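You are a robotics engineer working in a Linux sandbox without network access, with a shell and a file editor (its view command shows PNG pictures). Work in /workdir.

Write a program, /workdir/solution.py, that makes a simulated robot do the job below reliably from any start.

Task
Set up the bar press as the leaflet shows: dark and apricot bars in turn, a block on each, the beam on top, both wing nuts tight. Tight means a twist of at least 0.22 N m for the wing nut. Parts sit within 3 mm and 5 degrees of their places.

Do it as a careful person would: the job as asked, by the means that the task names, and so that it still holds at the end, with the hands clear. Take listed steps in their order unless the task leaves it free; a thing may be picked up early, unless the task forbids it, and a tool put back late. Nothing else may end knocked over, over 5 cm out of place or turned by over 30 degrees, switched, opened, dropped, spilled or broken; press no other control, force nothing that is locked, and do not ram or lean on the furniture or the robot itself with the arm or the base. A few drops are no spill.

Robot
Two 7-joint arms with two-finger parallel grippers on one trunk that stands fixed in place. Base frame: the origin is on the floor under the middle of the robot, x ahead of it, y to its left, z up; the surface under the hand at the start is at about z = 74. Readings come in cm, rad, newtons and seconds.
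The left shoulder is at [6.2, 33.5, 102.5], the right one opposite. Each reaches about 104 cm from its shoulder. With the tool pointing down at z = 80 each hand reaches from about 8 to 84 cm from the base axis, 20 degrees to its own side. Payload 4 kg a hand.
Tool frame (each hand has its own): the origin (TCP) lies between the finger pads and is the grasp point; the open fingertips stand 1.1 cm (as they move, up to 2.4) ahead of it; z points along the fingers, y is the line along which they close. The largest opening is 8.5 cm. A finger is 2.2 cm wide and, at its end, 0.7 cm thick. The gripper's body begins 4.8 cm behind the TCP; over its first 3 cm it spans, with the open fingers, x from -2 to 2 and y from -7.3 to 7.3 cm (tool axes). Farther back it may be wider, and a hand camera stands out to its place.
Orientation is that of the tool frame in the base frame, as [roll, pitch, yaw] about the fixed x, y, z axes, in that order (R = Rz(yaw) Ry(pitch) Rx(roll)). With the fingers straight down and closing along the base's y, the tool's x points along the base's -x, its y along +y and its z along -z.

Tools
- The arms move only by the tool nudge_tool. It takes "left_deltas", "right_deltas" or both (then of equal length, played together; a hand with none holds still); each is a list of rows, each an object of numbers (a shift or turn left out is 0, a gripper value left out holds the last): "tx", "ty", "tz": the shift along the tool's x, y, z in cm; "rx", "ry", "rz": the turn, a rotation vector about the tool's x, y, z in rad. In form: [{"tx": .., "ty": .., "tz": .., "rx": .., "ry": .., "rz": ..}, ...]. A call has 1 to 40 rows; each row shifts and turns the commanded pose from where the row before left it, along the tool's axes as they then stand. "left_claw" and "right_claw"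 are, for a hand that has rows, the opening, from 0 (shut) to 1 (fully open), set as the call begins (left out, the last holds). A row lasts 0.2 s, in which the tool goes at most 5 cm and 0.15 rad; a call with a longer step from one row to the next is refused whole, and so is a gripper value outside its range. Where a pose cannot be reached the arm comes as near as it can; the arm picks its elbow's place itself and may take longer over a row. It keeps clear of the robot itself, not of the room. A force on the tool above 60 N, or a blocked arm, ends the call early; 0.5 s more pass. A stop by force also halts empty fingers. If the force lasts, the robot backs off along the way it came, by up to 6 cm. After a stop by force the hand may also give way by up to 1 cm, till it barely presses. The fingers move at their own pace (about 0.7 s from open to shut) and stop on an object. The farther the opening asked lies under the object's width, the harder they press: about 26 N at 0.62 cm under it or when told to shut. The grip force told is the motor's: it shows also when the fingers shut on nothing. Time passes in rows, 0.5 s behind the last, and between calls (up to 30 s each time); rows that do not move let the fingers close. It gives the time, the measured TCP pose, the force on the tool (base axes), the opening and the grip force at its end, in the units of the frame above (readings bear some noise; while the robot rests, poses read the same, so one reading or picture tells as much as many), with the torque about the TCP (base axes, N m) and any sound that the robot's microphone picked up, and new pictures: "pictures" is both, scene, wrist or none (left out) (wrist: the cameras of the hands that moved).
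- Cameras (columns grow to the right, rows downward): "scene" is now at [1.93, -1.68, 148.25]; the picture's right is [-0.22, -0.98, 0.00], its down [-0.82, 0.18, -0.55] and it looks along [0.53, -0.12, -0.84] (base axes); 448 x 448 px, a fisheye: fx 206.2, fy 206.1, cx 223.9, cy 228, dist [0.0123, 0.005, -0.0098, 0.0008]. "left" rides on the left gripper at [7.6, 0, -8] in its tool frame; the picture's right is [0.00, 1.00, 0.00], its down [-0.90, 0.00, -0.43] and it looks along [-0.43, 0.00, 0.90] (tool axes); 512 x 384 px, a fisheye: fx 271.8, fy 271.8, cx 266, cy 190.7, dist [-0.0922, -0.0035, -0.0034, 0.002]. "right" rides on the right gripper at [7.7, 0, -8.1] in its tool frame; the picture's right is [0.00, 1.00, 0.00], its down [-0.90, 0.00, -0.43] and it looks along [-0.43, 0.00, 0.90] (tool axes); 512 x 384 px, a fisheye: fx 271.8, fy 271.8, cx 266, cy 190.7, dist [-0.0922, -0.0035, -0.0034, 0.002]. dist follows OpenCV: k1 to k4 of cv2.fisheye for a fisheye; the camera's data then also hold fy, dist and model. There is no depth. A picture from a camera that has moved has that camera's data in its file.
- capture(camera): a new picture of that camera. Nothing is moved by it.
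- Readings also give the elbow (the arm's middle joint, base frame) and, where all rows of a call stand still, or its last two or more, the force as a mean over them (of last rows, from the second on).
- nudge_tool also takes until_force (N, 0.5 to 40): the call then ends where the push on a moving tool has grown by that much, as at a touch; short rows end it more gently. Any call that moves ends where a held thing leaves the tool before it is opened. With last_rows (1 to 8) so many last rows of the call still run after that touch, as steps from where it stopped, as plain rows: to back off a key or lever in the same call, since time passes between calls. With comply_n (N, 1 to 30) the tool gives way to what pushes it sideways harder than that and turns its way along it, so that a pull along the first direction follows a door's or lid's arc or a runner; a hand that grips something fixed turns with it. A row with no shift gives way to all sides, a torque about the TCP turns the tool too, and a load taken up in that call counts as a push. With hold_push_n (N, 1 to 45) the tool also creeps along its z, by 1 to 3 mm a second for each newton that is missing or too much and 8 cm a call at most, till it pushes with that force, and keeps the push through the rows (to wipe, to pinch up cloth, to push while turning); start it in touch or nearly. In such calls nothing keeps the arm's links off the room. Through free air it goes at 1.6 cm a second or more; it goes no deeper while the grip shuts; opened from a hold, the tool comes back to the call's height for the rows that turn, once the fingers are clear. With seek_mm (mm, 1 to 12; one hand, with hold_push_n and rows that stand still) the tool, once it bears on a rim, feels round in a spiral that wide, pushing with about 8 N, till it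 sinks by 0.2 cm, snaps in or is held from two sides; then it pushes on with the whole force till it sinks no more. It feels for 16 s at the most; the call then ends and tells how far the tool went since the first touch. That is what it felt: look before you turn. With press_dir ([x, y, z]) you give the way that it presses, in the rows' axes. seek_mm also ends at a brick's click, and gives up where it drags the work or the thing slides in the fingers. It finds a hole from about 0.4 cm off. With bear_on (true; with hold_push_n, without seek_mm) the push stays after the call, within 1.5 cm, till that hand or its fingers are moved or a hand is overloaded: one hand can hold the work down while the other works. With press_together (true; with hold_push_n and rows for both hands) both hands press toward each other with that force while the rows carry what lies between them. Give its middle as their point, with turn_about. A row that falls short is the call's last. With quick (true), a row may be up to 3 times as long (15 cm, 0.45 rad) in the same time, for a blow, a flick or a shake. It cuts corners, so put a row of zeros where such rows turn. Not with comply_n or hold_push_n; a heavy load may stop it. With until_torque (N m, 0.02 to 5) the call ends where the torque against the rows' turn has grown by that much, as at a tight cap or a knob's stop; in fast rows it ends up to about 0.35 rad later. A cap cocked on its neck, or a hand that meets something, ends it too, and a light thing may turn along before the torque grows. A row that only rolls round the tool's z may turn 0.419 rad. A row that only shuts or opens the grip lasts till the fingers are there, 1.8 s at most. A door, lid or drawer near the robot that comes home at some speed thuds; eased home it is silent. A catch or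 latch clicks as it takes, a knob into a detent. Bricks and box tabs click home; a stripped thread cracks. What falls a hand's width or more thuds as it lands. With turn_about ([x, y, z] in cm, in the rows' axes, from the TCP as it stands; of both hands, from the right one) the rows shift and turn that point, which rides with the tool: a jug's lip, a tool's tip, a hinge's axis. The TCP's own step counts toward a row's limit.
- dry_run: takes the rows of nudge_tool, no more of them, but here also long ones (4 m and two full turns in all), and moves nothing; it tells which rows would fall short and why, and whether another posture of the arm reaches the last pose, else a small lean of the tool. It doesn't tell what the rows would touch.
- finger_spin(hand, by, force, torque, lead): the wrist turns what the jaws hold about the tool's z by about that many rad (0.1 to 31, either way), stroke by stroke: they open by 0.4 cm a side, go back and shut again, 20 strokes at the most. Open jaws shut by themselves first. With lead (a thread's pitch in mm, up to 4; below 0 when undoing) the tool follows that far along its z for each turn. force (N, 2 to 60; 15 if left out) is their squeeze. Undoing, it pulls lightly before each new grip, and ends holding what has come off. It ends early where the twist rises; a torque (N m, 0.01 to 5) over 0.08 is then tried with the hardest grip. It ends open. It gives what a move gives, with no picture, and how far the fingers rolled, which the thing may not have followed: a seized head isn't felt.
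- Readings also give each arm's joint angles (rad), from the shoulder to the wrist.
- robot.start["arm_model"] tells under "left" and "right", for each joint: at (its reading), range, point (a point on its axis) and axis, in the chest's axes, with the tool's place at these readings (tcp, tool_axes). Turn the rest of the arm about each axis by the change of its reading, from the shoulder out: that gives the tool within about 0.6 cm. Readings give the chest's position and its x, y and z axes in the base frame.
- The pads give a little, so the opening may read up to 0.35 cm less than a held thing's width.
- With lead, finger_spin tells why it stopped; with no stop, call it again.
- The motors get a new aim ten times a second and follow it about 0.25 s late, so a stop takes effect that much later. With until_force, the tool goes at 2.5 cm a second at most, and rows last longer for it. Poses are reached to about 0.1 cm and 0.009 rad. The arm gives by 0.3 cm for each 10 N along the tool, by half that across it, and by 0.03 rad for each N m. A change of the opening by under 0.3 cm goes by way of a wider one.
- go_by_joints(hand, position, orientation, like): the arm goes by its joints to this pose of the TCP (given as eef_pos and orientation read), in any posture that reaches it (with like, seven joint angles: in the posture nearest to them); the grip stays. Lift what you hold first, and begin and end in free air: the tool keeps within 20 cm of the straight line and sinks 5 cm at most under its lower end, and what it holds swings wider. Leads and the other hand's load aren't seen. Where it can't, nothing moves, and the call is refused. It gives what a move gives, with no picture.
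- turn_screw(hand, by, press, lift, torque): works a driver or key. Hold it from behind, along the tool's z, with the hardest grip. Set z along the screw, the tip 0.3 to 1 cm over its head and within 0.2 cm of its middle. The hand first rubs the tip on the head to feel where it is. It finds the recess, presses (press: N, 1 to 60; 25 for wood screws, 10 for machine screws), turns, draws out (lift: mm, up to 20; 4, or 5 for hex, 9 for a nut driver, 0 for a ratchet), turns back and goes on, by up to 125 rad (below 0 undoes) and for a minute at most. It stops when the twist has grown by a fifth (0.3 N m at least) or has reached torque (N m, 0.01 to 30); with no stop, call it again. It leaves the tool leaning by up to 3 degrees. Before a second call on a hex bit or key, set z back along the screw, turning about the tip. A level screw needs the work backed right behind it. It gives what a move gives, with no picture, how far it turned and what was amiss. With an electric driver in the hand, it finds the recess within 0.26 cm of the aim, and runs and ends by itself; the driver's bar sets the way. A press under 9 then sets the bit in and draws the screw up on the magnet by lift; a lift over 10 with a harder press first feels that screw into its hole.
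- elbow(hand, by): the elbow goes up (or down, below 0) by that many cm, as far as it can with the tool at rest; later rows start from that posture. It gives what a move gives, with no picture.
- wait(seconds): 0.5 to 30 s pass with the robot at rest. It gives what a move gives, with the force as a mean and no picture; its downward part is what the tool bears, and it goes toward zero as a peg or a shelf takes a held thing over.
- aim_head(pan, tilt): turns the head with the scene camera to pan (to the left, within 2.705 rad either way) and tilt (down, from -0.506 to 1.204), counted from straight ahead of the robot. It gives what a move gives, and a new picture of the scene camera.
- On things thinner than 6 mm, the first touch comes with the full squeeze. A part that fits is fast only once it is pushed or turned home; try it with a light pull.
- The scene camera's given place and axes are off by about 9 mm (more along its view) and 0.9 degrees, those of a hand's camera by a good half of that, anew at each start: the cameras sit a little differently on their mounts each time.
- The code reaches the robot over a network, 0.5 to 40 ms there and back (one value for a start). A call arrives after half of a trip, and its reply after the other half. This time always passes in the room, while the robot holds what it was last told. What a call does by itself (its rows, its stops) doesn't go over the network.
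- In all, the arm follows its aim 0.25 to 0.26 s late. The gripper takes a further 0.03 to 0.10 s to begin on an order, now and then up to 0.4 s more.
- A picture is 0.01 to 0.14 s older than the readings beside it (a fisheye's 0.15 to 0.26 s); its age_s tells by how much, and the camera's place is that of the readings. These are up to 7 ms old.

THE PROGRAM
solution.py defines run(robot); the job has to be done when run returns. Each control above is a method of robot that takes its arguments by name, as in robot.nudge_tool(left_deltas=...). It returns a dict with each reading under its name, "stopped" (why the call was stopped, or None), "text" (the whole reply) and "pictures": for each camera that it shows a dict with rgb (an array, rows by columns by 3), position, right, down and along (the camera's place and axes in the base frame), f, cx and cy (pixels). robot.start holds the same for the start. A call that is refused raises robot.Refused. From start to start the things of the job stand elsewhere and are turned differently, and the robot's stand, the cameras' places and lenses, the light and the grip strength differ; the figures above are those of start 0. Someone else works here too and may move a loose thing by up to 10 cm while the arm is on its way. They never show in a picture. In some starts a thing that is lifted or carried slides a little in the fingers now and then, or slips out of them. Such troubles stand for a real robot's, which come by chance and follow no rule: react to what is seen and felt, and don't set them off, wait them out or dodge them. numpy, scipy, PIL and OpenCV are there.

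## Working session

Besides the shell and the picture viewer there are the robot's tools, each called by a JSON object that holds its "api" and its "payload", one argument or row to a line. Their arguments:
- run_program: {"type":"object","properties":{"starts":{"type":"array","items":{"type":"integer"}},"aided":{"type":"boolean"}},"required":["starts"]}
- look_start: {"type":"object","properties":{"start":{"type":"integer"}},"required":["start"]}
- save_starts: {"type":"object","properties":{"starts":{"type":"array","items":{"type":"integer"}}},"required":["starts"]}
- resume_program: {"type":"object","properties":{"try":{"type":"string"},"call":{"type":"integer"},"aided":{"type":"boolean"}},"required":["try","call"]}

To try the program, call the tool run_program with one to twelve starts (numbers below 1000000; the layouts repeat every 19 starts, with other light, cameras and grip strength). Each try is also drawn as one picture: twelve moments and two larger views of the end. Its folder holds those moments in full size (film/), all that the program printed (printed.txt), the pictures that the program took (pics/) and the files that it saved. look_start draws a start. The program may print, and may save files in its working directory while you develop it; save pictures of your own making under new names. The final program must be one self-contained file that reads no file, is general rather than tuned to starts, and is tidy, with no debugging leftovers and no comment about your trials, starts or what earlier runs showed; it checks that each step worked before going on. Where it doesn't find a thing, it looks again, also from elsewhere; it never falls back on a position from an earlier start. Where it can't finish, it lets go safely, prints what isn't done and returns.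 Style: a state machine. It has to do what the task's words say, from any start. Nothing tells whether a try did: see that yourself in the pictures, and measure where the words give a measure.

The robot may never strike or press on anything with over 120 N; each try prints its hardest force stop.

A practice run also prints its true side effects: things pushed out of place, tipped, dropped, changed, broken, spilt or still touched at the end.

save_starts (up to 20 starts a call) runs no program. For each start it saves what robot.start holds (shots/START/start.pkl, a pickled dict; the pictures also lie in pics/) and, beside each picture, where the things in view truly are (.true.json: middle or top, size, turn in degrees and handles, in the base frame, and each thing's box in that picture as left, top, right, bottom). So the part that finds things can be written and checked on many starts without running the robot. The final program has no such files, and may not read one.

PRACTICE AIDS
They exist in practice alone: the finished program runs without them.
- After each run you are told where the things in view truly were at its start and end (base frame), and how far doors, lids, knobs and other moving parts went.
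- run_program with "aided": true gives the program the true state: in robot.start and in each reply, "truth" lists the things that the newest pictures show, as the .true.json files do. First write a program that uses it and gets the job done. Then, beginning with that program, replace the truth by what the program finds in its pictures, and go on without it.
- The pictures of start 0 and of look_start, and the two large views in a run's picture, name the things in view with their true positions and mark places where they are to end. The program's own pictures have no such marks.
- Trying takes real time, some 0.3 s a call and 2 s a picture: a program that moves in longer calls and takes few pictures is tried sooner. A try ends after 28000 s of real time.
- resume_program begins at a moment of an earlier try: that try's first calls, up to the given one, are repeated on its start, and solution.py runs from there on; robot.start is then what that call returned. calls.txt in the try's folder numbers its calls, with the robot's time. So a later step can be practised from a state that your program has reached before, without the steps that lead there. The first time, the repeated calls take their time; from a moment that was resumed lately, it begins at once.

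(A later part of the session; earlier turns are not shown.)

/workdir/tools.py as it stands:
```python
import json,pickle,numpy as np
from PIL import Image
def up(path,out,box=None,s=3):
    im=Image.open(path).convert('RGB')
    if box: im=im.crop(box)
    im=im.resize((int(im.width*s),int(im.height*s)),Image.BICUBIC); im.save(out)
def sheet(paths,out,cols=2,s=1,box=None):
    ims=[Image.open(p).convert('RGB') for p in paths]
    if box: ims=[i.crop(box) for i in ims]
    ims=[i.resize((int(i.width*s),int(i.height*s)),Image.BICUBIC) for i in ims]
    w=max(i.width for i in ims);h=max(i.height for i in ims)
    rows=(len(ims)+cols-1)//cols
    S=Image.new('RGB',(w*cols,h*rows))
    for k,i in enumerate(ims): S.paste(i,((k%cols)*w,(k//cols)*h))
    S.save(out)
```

View /workdir/v/a.png

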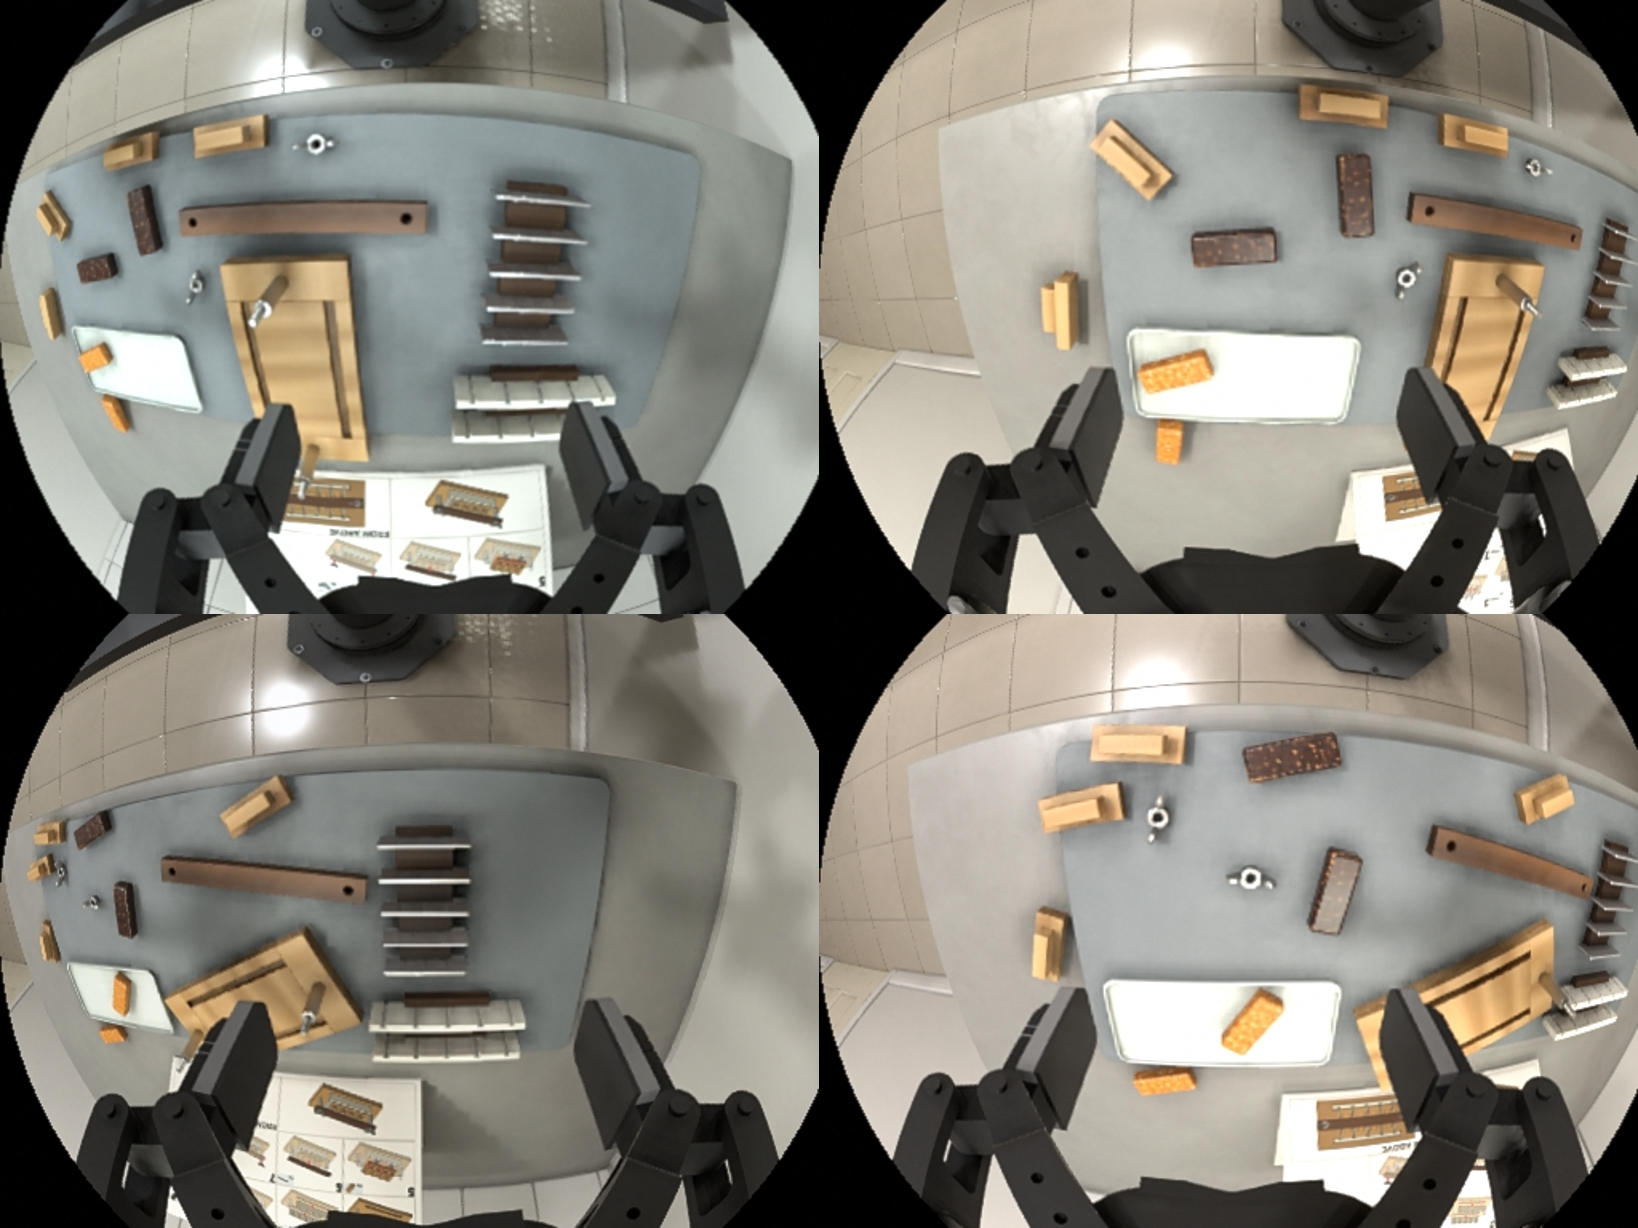

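View /workdir/v/b.png

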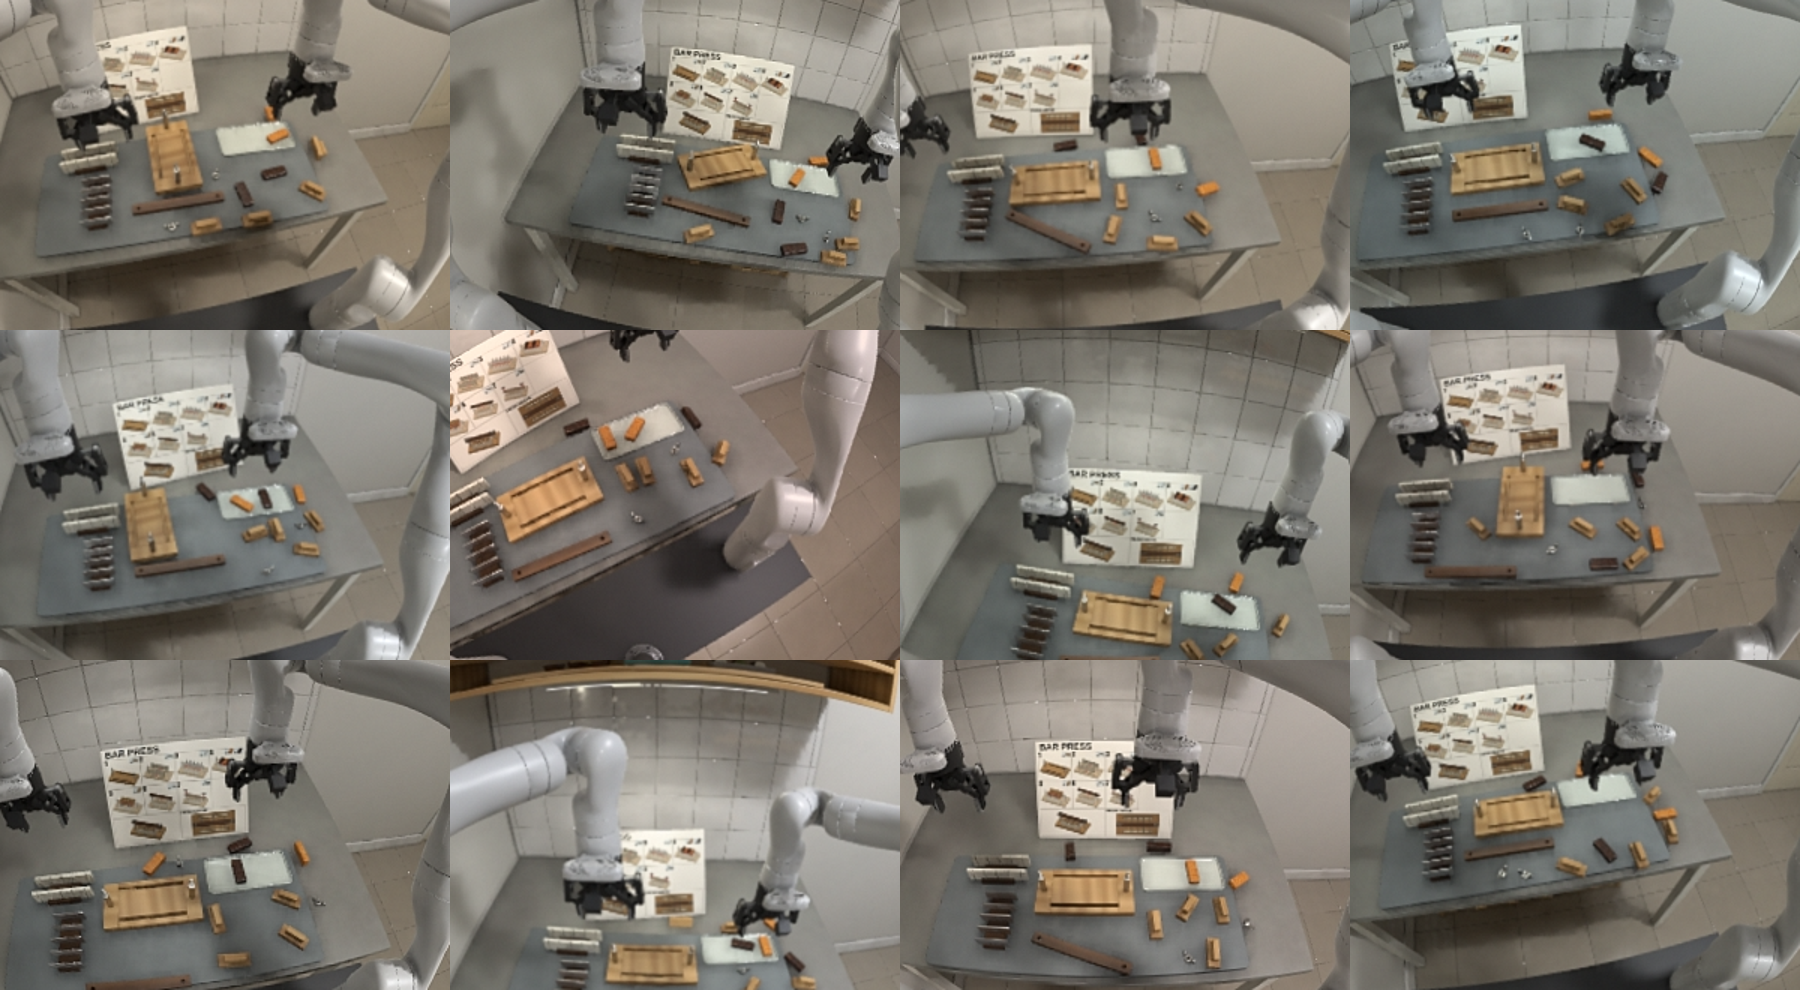

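```bash
cd /workdir; cat > lib0.py <<'E'
import numpy as np, cv2, pickle
from scipy.spatial.transform import Rotation as Rot
def rot(o): return Rot.from_euler('xyz',o).as_matrix()
def down(yaw):
    """fingers down; yaw=0 -> tool x = -X"""
    return Rot.from_euler('z',yaw).as_matrix()@np.diag([-1.,1,-1])
class Cam:
    def __init__(s,p):
        s.rgb=p.get('rgb'); s.o=np.array(p['position'],float)
        s.R=np.array([p['right'],p['down'],p['along']],float)
        s.fx=p['f'];s.fy=p.get('fy',p['f']);s.cx=p['cx'];s.cy=p['cy'];s.k=np.array(p['dist'])
    def proj(s,P):
        q=(np.asarray(P,float)-s.o)@s.R.T
        r=np.hypot(q[...,0],q[...,1])+1e-12; t=np.arctan2(r,q[...,2]); t2=t*t
        d=t*(1+t2*(s.k[0]+t2*(s.k[1]+t2*(s.k[2]+t2*s.k[3]))))
        return np.stack([s.cx+s.fx*d*q[...,0]/r,s.cy+s.fy*d*q[...,1]/r],-1)
    def ray(s,uv):
        uv=np.asarray(uv,float); x=(uv[...,0]-s.cx)/s.fx;y=(uv[...,1]-s.cy)/s.fy
        d=np.hypot(x,y)+1e-12;t=d.copy()
        for _ in range(12):
            t2=t*t; t=d/(1+t2*(s.k[0]+t2*(s.k[1]+t2*(s.k[2]+t2*s.k[3]))))
        return np.stack([np.sin(t)*x/d,np.sin(t)*y/d,np.cos(t)],-1)@s.R
    def onz(s,uv,z):
        r=s.ray(uv); return s.o+r*((z-s.o[2])/r[...,2])[...,None]
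class Bot:
    def __init__(s,robot):
        s.r=robot; s.last=robot.start; s.shots=[]
    def pose(s,h): return np.array(s.last[h+'_eef_pos']),rot(s.last[h+'_orientation'])
    def rows(s,h,p,R,step=4.5,turn=0.14):
        p0,R0=s.pose(h); rv=Rot.from_matrix(R0.T@R).as_rotvec()
        n=max(1,int(np.ceil(max(np.linalg.norm(p-p0)/step,np.linalg.norm(rv)/turn))))
        out=[];Rk=R0;dR=Rot.from_rotvec(rv/n).as_matrix()
        for i in range(n):
            t=Rk.T@((p-p0)/n); Rk=Rk@dR
            out.append(dict(zip(('tx','ty','tz','rx','ry','rz'),map(float,[*t,*(rv/n)]))))
        return out
    def move(s,h,p,R=None,claw=None,step=4.5,turn=.14,**kw):
        if R is None: R=s.pose(h)[1]
        rows=s.rows(h,np.array(p,float),R,step,turn)
        if claw is not None: kw[h+'_claw']=claw
        for i in range(0,len(rows),40):
            s.last=s.r.nudge_tool(**{h+'_deltas':rows[i:i+40]},**kw)
            if s.last['stopped']: print('stopped',s.last['stopped']);break
        q,Q=s.pose(h); print(h,'move',np.round(p,2),'err',np.round(q-p,2),np.round(Rot.from_matrix(Q@R.T).as_rotvec(),4))
        return s.last
    def snap(s,c):
        r=s.r.capture(camera=c); s.shots.append((c,r['pictures'][c],{k:v for k,v in r.items() if k!='pictures'})); return r
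    def save(s): pickle.dump(s.shots,open('shots.pkl','wb'))
E
python3 - <<'E'
import sys; sys.path.insert(0,'/workdir')
from lib0 import *
for st in (2,):
    d=pickle.load(open(f'/workdir/shots/{st}/start.pkl','rb'))
    c=Cam(d['pictures']['scene']); print(d['pictures']['scene'].keys(), d['left_eef_pos'],d['right_eef_pos'])
    for uv in [(90+76/1.5,100+138/1.5),(90+192/1.5,100+135/1.5)]: print(c.onz(uv,74))
E
```

```text
dict_keys(['position', 'right', 'down', 'along', 'f', 'cx', 'cy', 'fy', 'dist', 'model', 'age_s', 'rgb']) [50.07, 37.75, 101.67] [45.35, -7.6, 105.6]
[80.61345411 39.93365146 74.        ]
[78.14579667 -1.94850683 74.        ]
```

```bash
cd /workdir; cat > ex1.py <<'E'
def run(robot):
    b=Bot(robot)
    Ry=lambda a:Rot.from_euler('y',a).as_matrix()
    R=Ry(-0.70)@down(0)
    b.move('right',[45,-30,108])
    def camat(c,R): return np.array(c)-R@np.array([7.6,0,-8])
    for c in [(60,19,103),(68,31,103),(68,19,103),(68,7,103),(66,7,96),(66,19,96),(66,31,96)]:
        b.move('left',camat(c,R),R); b.snap('left')
    print(b.last['text'])
    print({k:v for k,v in b.last.items() if k not in('pictures','text')})
    b.save()
E
cat lib0.py ex1.py > solution.py
```

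```text
(no output)
```

{"api": "run_program", "payload": {
  "starts": [2],
  "aided": true
}}

```text
start 2: the program ran to its end; ended at 12 s after 15 calls; force stops 0; side effects: none; picture: runs/003_start2/film.png
truly, at the start (base frame, cm): press base middle [56.8, 11.0, 80.7], turned -90.0 degrees; side wall middle [61.4, 36.0, 78.1], turned -90.0 degrees; side wall middle [66.2, 36.0, 78.1], turned -90.0 degrees; cross plate middle [41.0, 33.5, 77.6], turned -90.0 degrees; cross plate middle [44.4, 33.5, 77.6], turned -90.0 degrees; cross plate middle [47.8, 33.5, 77.6], turned -90.0 degrees; cross plate middle [51.2, 33.5, 77.6], turned -90.0 degrees; cross plate middle [54.6, 33.5, 77.6], turned -90.0 degrees; dark bar middle [75.1, -16.5, 75.0], turned -82.0 degrees; press block middle [50.8, -7.5, 77.2], turned -90.0 degrees; apricot bar middle [63.3, -19.3, 76.8], turned -90.0 degrees; press block middle [40.7, -4.3, 77.2], turned 70.0 degrees; dark bar middle [73.0, 8.2, 75.0], turned 10.0 degrees; press block middle [35.4, -16.5, 77.2], turned 171.0 degrees; apricot bar middle [51.5, -33.2, 75.9], turned -161.0 degrees; press block middle [40.3, -27.4, 77.2], turned -54.0 degrees
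truly, at the end (base frame, cm): press base middle [56.8, 11.0, 80.7], turned -90.0 degrees; side wall middle [61.4, 36.0, 78.1], turned -90.0 degrees; side wall middle [66.2, 36.0, 78.1], turned -90.0 degrees; cross plate middle [41.0, 33.5, 77.6], turned -90.0 degrees; cross plate middle [44.4, 33.5, 77.6], turned -90.0 degrees; cross plate middle [47.8, 33.5, 77.6], turned -90.0 degrees; cross plate middle [51.2, 33.5, 77.6], turned -90.0 degrees; cross plate middle [54.6, 33.5, 77.6], turned -90.0 degrees; dark bar middle [75.1, -16.5, 75.0], turned -82.0 degrees; press block middle [50.8, -7.5, 77.2], turned -90.0 degrees; apricot bar middle [63.3, -19.3, 76.8], turned -90.0 degrees; press block middle [40.7, -4.3, 77.2], turned 70.0 degrees; dark bar middle [73.0, 8.2, 75.0], turned 10.0 degrees; press block middle [35.4, -16.5, 77.2], turned 171.0 degrees; apricot bar middle [51.5, -33.2, 75.9], turned -161.0 degrees; press block middle [40.3, -27.4, 77.2], turned -54.0 degrees
, 'right_gripper_force': 0.1, 'right_joint angles': [-0.155, 0.206, -0.288, 1.522, 0.059, 1.419, 3.004], 'right_elbow': [14.18, -35.01, 143.65], "left joints allow a turn about the tool's z of": [6.283, -0.873], 'chest position': [-0.01, -0.02, 102.49], 'chest axes': [[1.0, 0.0, 0.0], [0.0, 1.0, 0.0001], [0.0, -0.0001, 1.0]], 'head pan, tilt': [-0.059, 0.962], 'truth': [{'name': 'press base', 'centre': [56.8, 11.0, 80.7], 'size': [25.6, 13.2, 10.5], 'yaw': -90.0, 'tilt': 0, 'foot_top_z': [75.4, 85.9]}, {'name': 'side wall', 'centre': [61.4, 36.0, 78.1], 'size': [17.6, 1.0, 4.4], 'yaw': -90.0, 'tilt': 0, 'foot_top_z': [75.9, 80.3]}, {'name': 'side wall', 'centre': [66.2, 36.0, 78.1], 'size': [17.6, 1.0, 4.4], 'yaw': -90.0, 'tilt': 0, 'foot_top_z': [75.9, 80.3]}, {'name': 'cross plate', 'centre':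 [41.0, 33.5, 77.6], 'size': [8.7, 0.3, 3.6], 'yaw': -90.0, 'tilt': 0, 'foot_top_z': [75.8, 79.4]}, {'name': 'cross plate', 'centre': [44.4, 33.5, 77.6], 'size': [8.7, 0.3, 3.6], 'yaw': -90.0, 'tilt': 0, 'foot_top_z': [75.8, 79.4]}, {'name': 'cross plate', 'centre': [47.8, 33.5, 77.6], 'size': [8.7, 0.3, 3.6], 'yaw': -90.0, 'tilt': 0, 'foot_top_z': [75.8, 79.4]}, {'name': 'cross plate', 'centre': [51.2, 33.5, 77.6], 'size': [8.7, 0.3, 3.6], 'yaw': -90.0, 'tilt': 0, 'foot_top_z': [75.8, 79.4]}, {'name': 'cross plate', 'centre': [54.6, 33.5, 77.6], 'size': [8.7, 0.3, 3.6], 'yaw': -90.0, 'tilt': 0, 'foot_top_z': [75.8, 79.4]}, {'name': 'dark bar', 'centre': [75.1, -16.5, 75.0], 'size': [3.0, 7.6, 2.0], 'yaw': -82.0, 'tilt': 0, 'foot_top_z': [74.0, 76.0]}, {'name': 'press block', 'centre': [50.8, -7.5, 77.2], 'size': [3.1, 7.8, 3.6], 'yaw': -90.0, 'tilt': 0, 'foot_top_z': [75.4, 79.0]}, {'name': 'apricot bar', 'centre': [63.3, -19.3, 76.8], 'size': [3.0, 7.6, 2.0], 'yaw': -90.0, 'tilt': 0, 'foot_top_z': [75.8, 77.8]}, {'name': 'press block', 'centre': [40.7, -4.3, 77.2], 'size': [3.1, 7.8, 3.6], 'yaw': 70.0, 'tilt': 0, 'foot_top_z': [75.4, 79.0]}, {'name': 'dark bar', 'centre': [73.0, 8.2, 75.0], 'size': [3.0, 7.6, 2.0], 'yaw': 10.0, 'tilt': 0, 'foot_top_z': [74.0, 76.0]}, {'name': 'press block', 'centre': [35.4, -16.5, 77.2], 'size': [3.1, 7.8, 3.6], 'yaw': 171.0, 'tilt': 0, 'foot_top_z': [75.4, 79.0]}, {'name': 'apricot bar', 'centre': [51.5, -33.2, 75.9], 'size': [3.0, 7.6, 2.0], 'yaw': -161.0, 'tilt': 14, 'foot_top_z': [73.9, 77.8]}, {'name': 'press block', 'centre': [40.3, -27.4, 77.2], 'size': [3.1, 7.8, 3.6], 'yaw': -54.0, 'tilt': 0, 'foot_top_z': [75.4, 79.0]}]}
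```

```bash
cd /workdir; ls -R runs/003_start2 | head -40; cat runs/003_start2/calls.txt; head -c 2500 runs/003_start2/printed.txt; python3 -c "
from tools import *
import glob
ps=sorted(glob.glob('runs/003_start2/pics/*left.png'))
print(ps)
ps=ps[1:] if len(ps)>7 else ps
for i,p in enumerate(ps): Image.open(p).rotate(180).save('v/l%d.png'%i)
up('v/l0.png','v/a.png',None,3)
sheet(['v/l1.png','v/l2.png','v/l3.png','v/l5.png'],'v/b.png',2,1.9)
"
```

```text
runs/003_start2:
calls.txt
film
film.png
pics
printed.txt
shots.pkl
solution.py

runs/003_start2/film:
00_0s.png
01_0s.png
02_5s.png
03_5s.png
04_5s.png
05_5s.png
06_11s.png
07_11s.png
08_11s.png
09_11s.png
10_12s.png
11_12s.png

runs/003_start2/pics:
000_left.json
000_left.png
000_right.json
000_right.png
000_scene.json
000_scene.png
003_left.json
003_left.png
006_left.json
006_left.png
008_left.json
008_left.png
010_left.json
010_left.png
012_left.json
012_left.png
1 1.9 s nudge_tool
2 3.9 s nudge_tool
3 3.9 s capture
4 5.2 s nudge_tool
5 5.2 s capture
6 6.4 s nudge_tool
7 6.4 s capture
8 8.3 s nudge_tool
9 8.4 s capture
10 9.3 s nudge_tool
11 9.3 s capture
12 10.5 s nudge_tool
13 10.5 s capture
14 11.7 s nudge_tool
15 11.7 s capture
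right move [ 45 -30 108] err [ 0.05 -0.01  0.1 ] [ 0.001 -0.002  0.   ]
left move [ 70.97  19.   101.78] err [ 0.01  0.3  -0.09] [ 0.0027 -0.      0.0007]
left move [ 78.97  31.   101.78] err [ 0.2  -0.17  0.  ] [ 0.0003 -0.     -0.0013]
left move [ 78.97  19.   101.78] err [ 0.04 -0.02  0.18] [ 0.0027 -0.003   0.0007]
left move [ 78.97   7.   101.78] err [-0.22  0.08  0.07] [-0.0027 -0.001   0.0013]
left move [76.97  7.   94.78] err [-0.11 -0.04  0.01] [-0.0027 -0.     -0.0007]
left move [76.97 19.   94.78] err [ 0.   -0.27 -0.19] [-0.005   0.002  -0.0026]
left move [76.97 31.   94.78] err [0.24 0.14 0.08] [ 0.0028  0.002  -0.0013]
clock: 11.7
left_eef_pos: [77.21, 31.14, 94.86]
left_orientation: [3.138, 0.698, 3.138]
left_wrist_force: [-0.9, -0.3, -1.4]
left_ft_torque: [0.06, -0.04, 0.03]
left_grip_width: 8.49
left_gripper_force: 0.1
left_joint angles: [0.548, 0.782, 0.902, 1.543, -1.237, 0.585, -2.244]
left_elbow: [31.95, 18.07, 131.78]
right_eef_pos: [45.05, -30.0, 108.1]
right_orientation: [-3.141, 0.004, 3.14]
right_wrist_force: [-0.2, 0.2, 0.3]
right_ft_torque: [0.01, 0.04, 0.0]
right_grip_width: 8.52
right_gripper_force: 0.1
right_joint angles: [-0.155, 0.206, -0.288, 1.522, 0.059, 1.419, 3.004]
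right_elbow: [14.18, -35.01, 143.65]
left joints allow a turn about the tool's z of: [6.283, -0.873]
chest position: [-0.01, -0.02, 102.49]
chest axes: [[1.0, 0.0, 0.0], [0.0, 1.0, 0.0001], [0.0, -0.0001, 1.0]]
head pan, tilt: [-0.059, 0.962]
{'stopped': None, 'clock': 11.7, 'left_eef_pos': [77.21, 31.14, 94.86], 'left_orientation': [3.138, 0.698, 3.138], 'left_wrist_force': [-0.9, -0.3, -1.4], 'left_ft_torque': [0.06, -0.04, 0.03], 'left_grip_width': 8.49, 'left_gripper_force': 0.1, 'left_joint angles': [0.548, 0.782, 0.902, 1.543, -1.237, 0.585, -2.244], 'left_elbow': [31.95, 18.07, 131.78], 'right_eef_pos': [45.05, -30.0, 108.1], 'right_orientation': [-3.141, 0.004, 3.14], 'right_wrist_force': [-0.2, 0.2, 0.3], 'right_ft_torque': [0.01, 0.04, 0.0], 'right_grip_width': 8.52, 'right_gripper_force': 0.1, 'right_joint angles': [-0.155, 0.206, -0.288, 1.522, 0.059, 1.419, 3.004], 'right_elbow': [14.18, -35.01, 143.65], "left joints allow a turn about the tool's z of": [6.283, -0.873], 'chest position': [-0.01, -0.02, 102.49], 'chest axes': [[1.0, 0.0, 0.0], [0.0, 1.0, 0.0001], [0.0, -0.0001, 1.0]], 'head pan, tilt': [-0.059, 0.962], 'truth': [{'name': 'press base', 'centre': [56.8, 11.0, 80.7], 'size': [25.6, 13.2, 10.5], 'yaw': -90.0, 'tilt': 0, 'foot_top_z'['runs/003_start2/pics/000_left.png', 'runs/003_start2/pics/003_left.png', 'runs/003_start2/pics/006_left.png', 'runs/003_start2/pics/008_left.png', 'runs/003_start2/pics/010_left.png', 'runs/003_start2/pics/012_left.png', 'runs/003_start2/pics/015_left.png', 'runs/003_start2/pics/017_left.png']
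```

View /workdir/v/a.png

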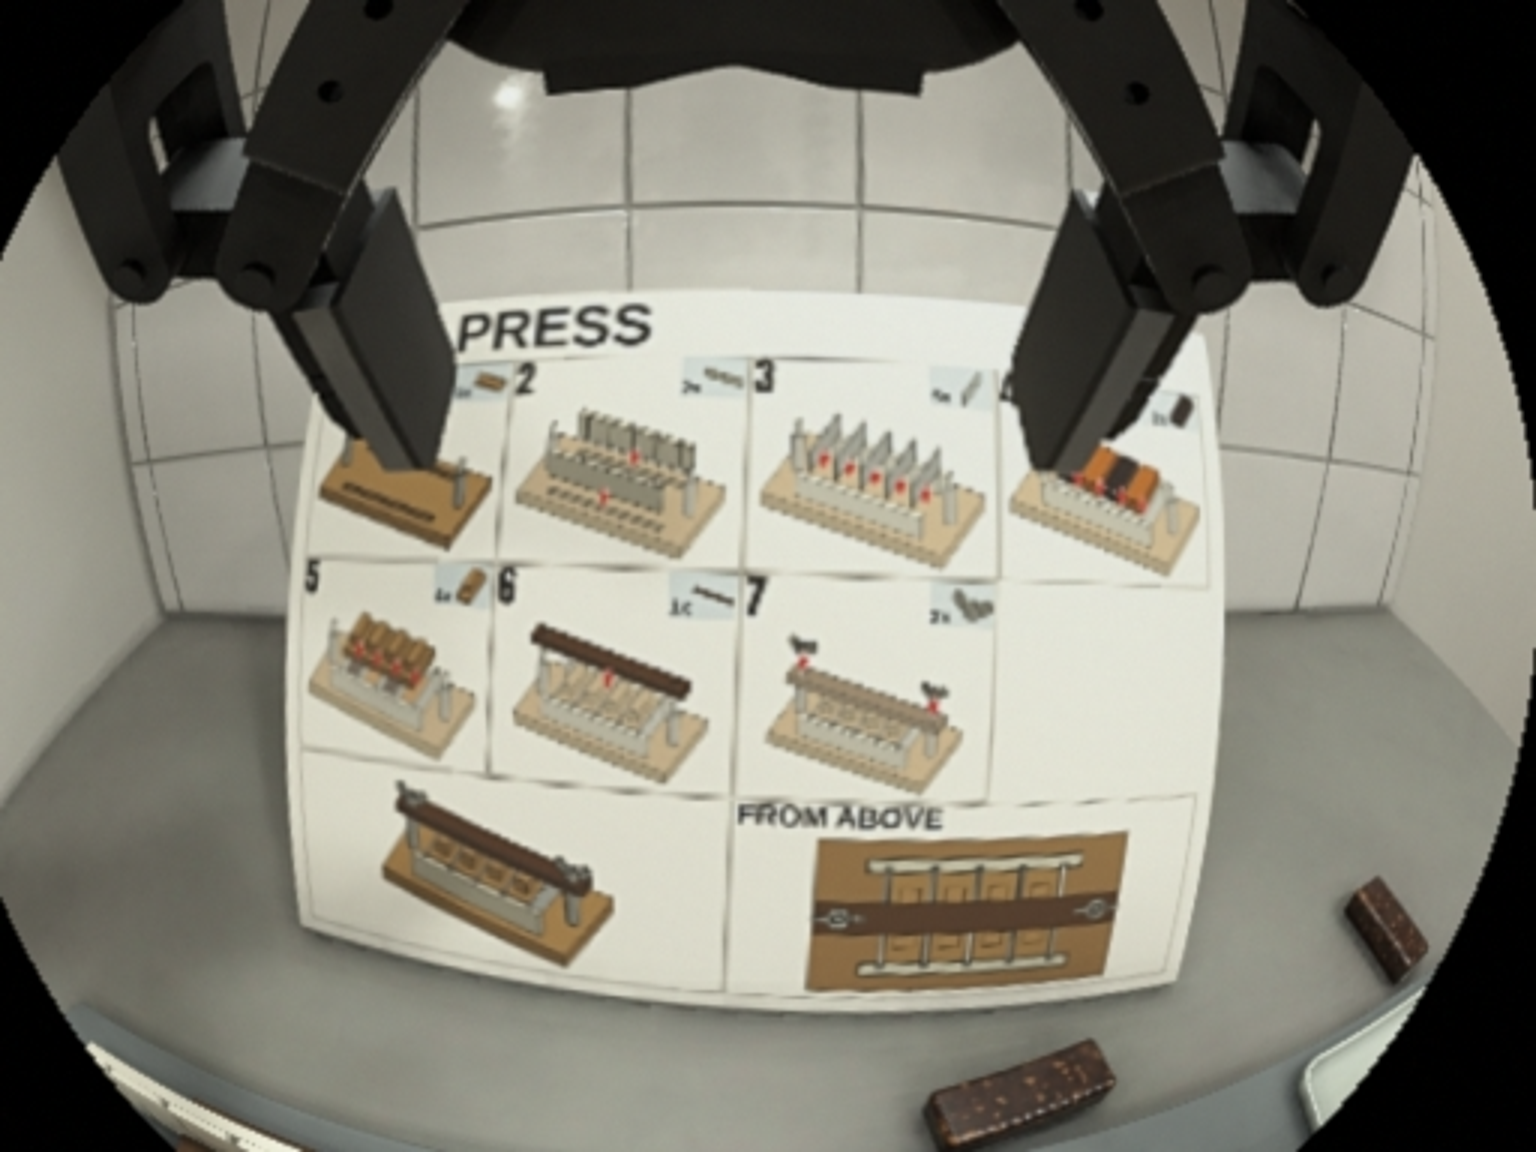

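View /workdir/v/b.png

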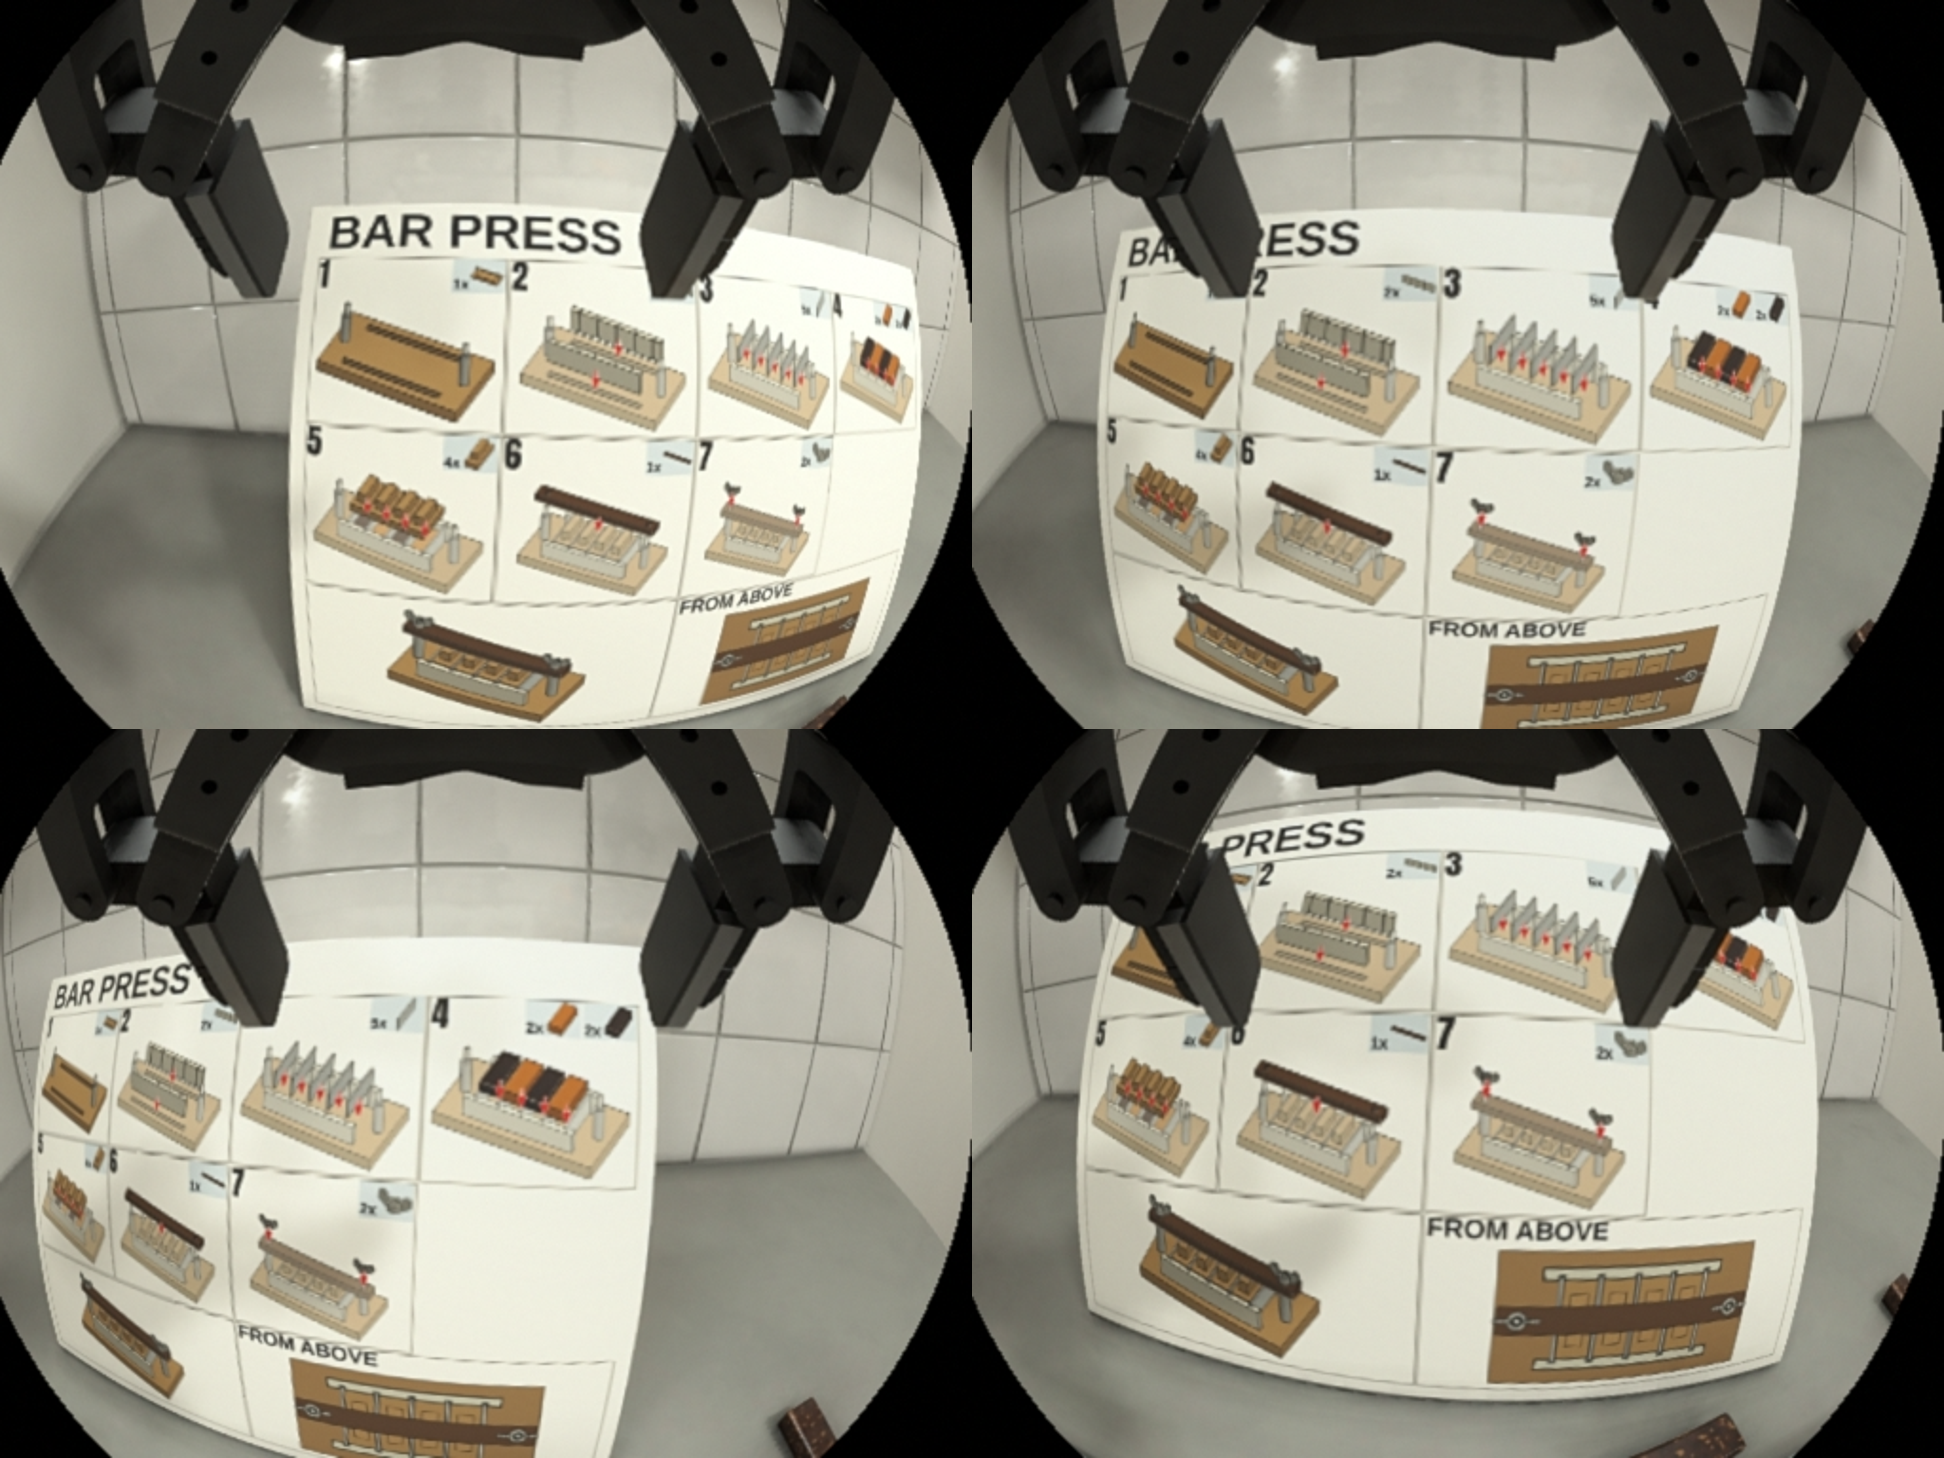

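```bash
cd /workdir; cat > ex2.py <<'E'
def run(robot):
    b=Bot(robot)
    Ry=lambda a:Rot.from_euler('y',a).as_matrix()
    Rz=lambda a:Rot.from_euler('z',a).as_matrix()
    def look(h,t,d,yaw,pitch=0,off=0.0):
        R=Rz(np.radians(yaw))@Ry(-np.radians(pitch))@down(0)
        a=np.radians(25.5-off); al=R@np.array([-np.sin(a),0,np.cos(a)])
        p=np.array(t)-d*al-R@np.array([7.6,0,-8])
        b.move(h,p,R); r=b.snap(h); print([ (k,v) for k,v in r.items() if 'allow' in k], r[h+'_joint angles'])
    # controller test
    b.move('right',[45,-30,108])
    for rows in ([{}],[{}]*3,[{'tx':0.05}],[{'tx':0.05}],[{'tx':0.05}],[{'tx':0.05}],[{'tx':-0.05}],[{'tx':-0.05}],[{'tx':-0.05}],[{'tx':-0.05}],[{'ty':1.0}],[{}],[{'ty':-1.0}],[{'tz':4.0}]*3,[{}],[{'tz':-4.0}]*3,[{}],[{'rz':.1}]*5,[{'rz':-.1}]*5):
        r=robot.nudge_tool(right_deltas=rows); print(rows[0],len(rows),r['right_eef_pos'],r['right_orientation'],r['right_wrist_force'],r['clock'])
    b.last=r
    look('left',(61.4,36,78),17,0,15)
    look('left',(61.4,36,78),15,0,-25.5)
    look('left',(63,30,78),16,0,-10)
    look('left',(63.8,28,78),17,90,15)
    look('left',(47.8,30,78),17,90,15)
    look('left',(44,33.5,78),17,0,15)
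    look('left',(63.8,36,78),18,180,0)
    b.move('left',[56,25,100],down(np.pi/2))
    look('left',(56.8,11,78),24,90,-20)
    look('left',(56.8,11,78),24,0,-20)
    look('left',(56.8,11,78),22,0,20)
    look('left',(56.8,21,83),15,0,25)
    look('left',(56.8,18,78),21,0,-10)
    look('left',(56.8,11,78),24,-90,-20)
    look('left',(56.8,11,78),24,-45,5)
    b.move('left',[45,40,105],down(0))
    b.move('right',[45,-20,105],down(0))
    look('right',(50.8,-7.5,77),16,0,10)
    look('right',(50.8,-7.5,77),16,90,10)
    look('right',(40,12,77),22,0,-20)
    look('right',(49,-17,76),15,0,-20)
    look('right',(49,-17,76),15,0,15)
    look('right',(49,-17,76),15,90,15)
    look('right',(57,-25,76),22,0,0)
    b.save()
E
cat lib0.py ex2.py > solution.py
```

```text
(no output)
```

{"api": "run_program", "payload": {
  "starts": [2],
  "aided": true
}}

```text
start 2: the program crashed; ended at 21 s after 22 calls; force stops 0; side effects: none; picture: runs/004_start2/film.png
truly, at the start (base frame, cm): press base middle [56.8, 11.0, 80.7], turned -90.0 degrees; side wall middle [61.4, 36.0, 78.1], turned -90.0 degrees; side wall middle [66.2, 36.0, 78.1], turned -90.0 degrees; cross plate middle [41.0, 33.5, 77.6], turned -90.0 degrees; cross plate middle [44.4, 33.5, 77.6], turned -90.0 degrees; cross plate middle [47.8, 33.5, 77.6], turned -90.0 degrees; cross plate middle [51.2, 33.5, 77.6], turned -90.0 degrees; cross plate middle [54.6, 33.5, 77.6], turned -90.0 degrees; dark bar middle [75.1, -16.5, 75.0], turned -82.0 degrees; press block middle [50.8, -7.5, 77.2], turned -90.0 degrees; apricot bar middle [63.3, -19.3, 76.8], turned -90.0 degrees; press block middle [40.7, -4.3, 77.2], turned 70.0 degrees; dark bar middle [73.0, 8.2, 75.0], turned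 10.0 degrees; press block middle [35.4, -16.5, 77.2], turned 171.0 degrees; apricot bar middle [51.5, -33.2, 75.9], turned -161.0 degrees; press block middle [40.3, -27.4, 77.2], turned -54.0 degrees
truly, at the end (base frame, cm): press base middle [56.8, 11.0, 80.7], turned -90.0 degrees; side wall middle [61.4, 36.0, 78.1], turned -90.0 degrees; side wall middle [66.2, 36.0, 78.1], turned -90.0 degrees; cross plate middle [41.0, 33.5, 77.6], turned -90.0 degrees; cross plate middle [44.4, 33.5, 77.6], turned -90.0 degrees; cross plate middle [47.8, 33.5, 77.6], turned -90.0 degrees; cross plate middle [51.2, 33.5, 77.6], turned -90.0 degrees; cross plate middle [54.6, 33.5, 77.6], turned -90.0 degrees; dark bar middle [75.1, -16.5, 75.0], turned -82.0 degrees; press block middle [50.8, -7.5, 77.2], turned -90.0 degrees; apricot bar middle [63.3, -19.3, 76.8], turned -90.0 degrees; press block middle [40.7, -4.3, 77.2], turned 70.0 degrees; dark bar middle [73.0, 8.2, 75.0], turned 10.0 degrees; press block middle [35.4, -16.5, 77.2], turned 171.0 degrees; apricot bar middle [51.5, -33.2, 75.9], turned -161.0 degrees; press block middle [40.3, -27.4, 77.2], turned -54.0 degrees
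right move [ 45 -30 108] err [ 0.05 -0.07  0.1 ] [ 0.0032 -0.002   0.    ]
{} 1 [45.05, -30.01, 108.14] [-3.14, 0.002, 3.14] [0.0, -0.3, -0.4] 2.5
{} 3 [45.05, -30.01, 108.13] [-3.14, 0.002, 3.14] [-0.2, -0.2, 0.5] 3.6
{'tx': 0.05} 1 [44.96, -30.01, 108.05] [-3.14, 0.004, 3.14] [0.7, -0.2, 0.0] 4.5
{'tx': 0.05} 1 [44.91, -30.02, 108.03] [-3.14, 0.002, 3.14] [0.4, -0.8, 0.4] 5.3
{'tx': 0.05} 1 [44.82, -30.02, 108.01] [-3.14, 0.004, 3.14] [0.1, 0.5, -0.1] 6.0
{'tx': 0.05} 1 [44.82, -30.02, 108.02] [-3.14, 0.002, 3.14] [-0.5, 0.2, 0.0] 6.7
{'tx': -0.05} 1 [44.82, -30.02, 108.02] [-3.14, 0.002, 3.14] [-0.1, 0.7, -0.2] 7.5
{'tx': -0.05} 1 [44.95, -30.02, 107.93] [-3.14, 0.002, 3.14] [-0.4, -0.4, 0.4] 8.2
{'tx': -0.05} 1 [44.94, -30.03, 107.94] [-3.14, 0.002, 3.14] [-0.2, -0.1, 0.6] 8.9
{'tx': -0.05} 1 [45.04, -30.04, 107.95] [-3.14, 0.002, 3.14] [0.2, 0.2, 0.7] 9.7
{'ty': 1.0} 1 [44.95, -29.02, 107.94] [-3.14, 0.002, 3.14] [0.3, 0.6, 0.7] 10.4
{} 1 [44.94, -29.04, 107.93] [-3.14, 0.002, 3.14] [0.2, 0.0, -1.2] 11.1
{'ty': -1.0} 1 [44.96, -30.0, 107.94] [3.142, 0.004, 3.14] [0.1, 0.4, -0.4] 11.8
{'tz': 4.0} 3 [45.07, -29.93, 95.85] [-3.14, 0.0, 3.142] [-0.1, 0.6, -0.5] 13.0
{} 1 [45.09, -29.94, 95.88] [-3.14, 0.002, 3.14] [1.2, 0.3, 0.3] 13.7
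{'tz': -4.0} 3 [45.11, -29.98, 107.84] [-3.141, 0.005, 3.14] [0.0, -0.3, -0.2] 14.8
{} 1 [45.11, -29.97, 107.88] [-3.139, 0.002, 3.14] [0.5, 0.2, 0.3] 15.6
{'rz': 0.1} 5 [45.0, -29.98, 107.94] [-3.138, 0.002, 2.64] [-1.3, -0.3, -0.8] 17.1
{'rz': -0.1} 5 [44.99, -29.97, 107.96] [3.142, 0.004, 3.142] [0.2, 0.1, 0.5] 18.6
left move [59.77 36.   85.17] err [-0.1  0.1  0.1] [ 0.0015 -0.0002  0.001 ]
Traceback (most recent call last):
  File "solution.py", line 63, in run
    look('left',(61.4,36,78),17,0,15)
    ~~~~^^^^^^^^^^^^^^^^^^^^^^^^^^^^^
  File "solution.py", line 57, in look
    b.move(h,p,R); r=b.snap(h); print([ (k,v) for k,v in r.items() if 'allow' in k], r[h+'_joint angles'])
                                                                                     ~^^^^^^^^^^^^^^^^^^^
KeyError: 'left_joint angles'
```

```bash
cd /workdir; python3 - <<'E'
s=open('ex2.py').read()
s=s.replace("print([ (k,v) for k,v in r.items() if 'allow' in k], r[h+'_joint angles'])","print([ (k,v) for k,v in b.last.items() if 'allow' in k], b.last[h+'_joint angles'])")
i=s.index("    for rows in"); j=s.index("    look('left',(61.4,36,78),17,0,15)")
s=s[:i]+s[j:]
s=s.replace("    b.save()","    print(b.shots[-1][2].keys(), b.shots[-1][2]['text'])\n    b.save()")
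open('ex2.py','w').write(s)
s=open('lib0.py').read()
s=s.replace("{k:v for k,v in r.items() if k!='pictures'})","{**{k:v for k,v in s.last.items() if k!='pictures'},**{k:v for k,v in r.items() if k!='pictures'}})")
open('lib0.py','w').write(s)
E
cat lib0.py ex2.py > solution.py
```

```text
(no output)
```

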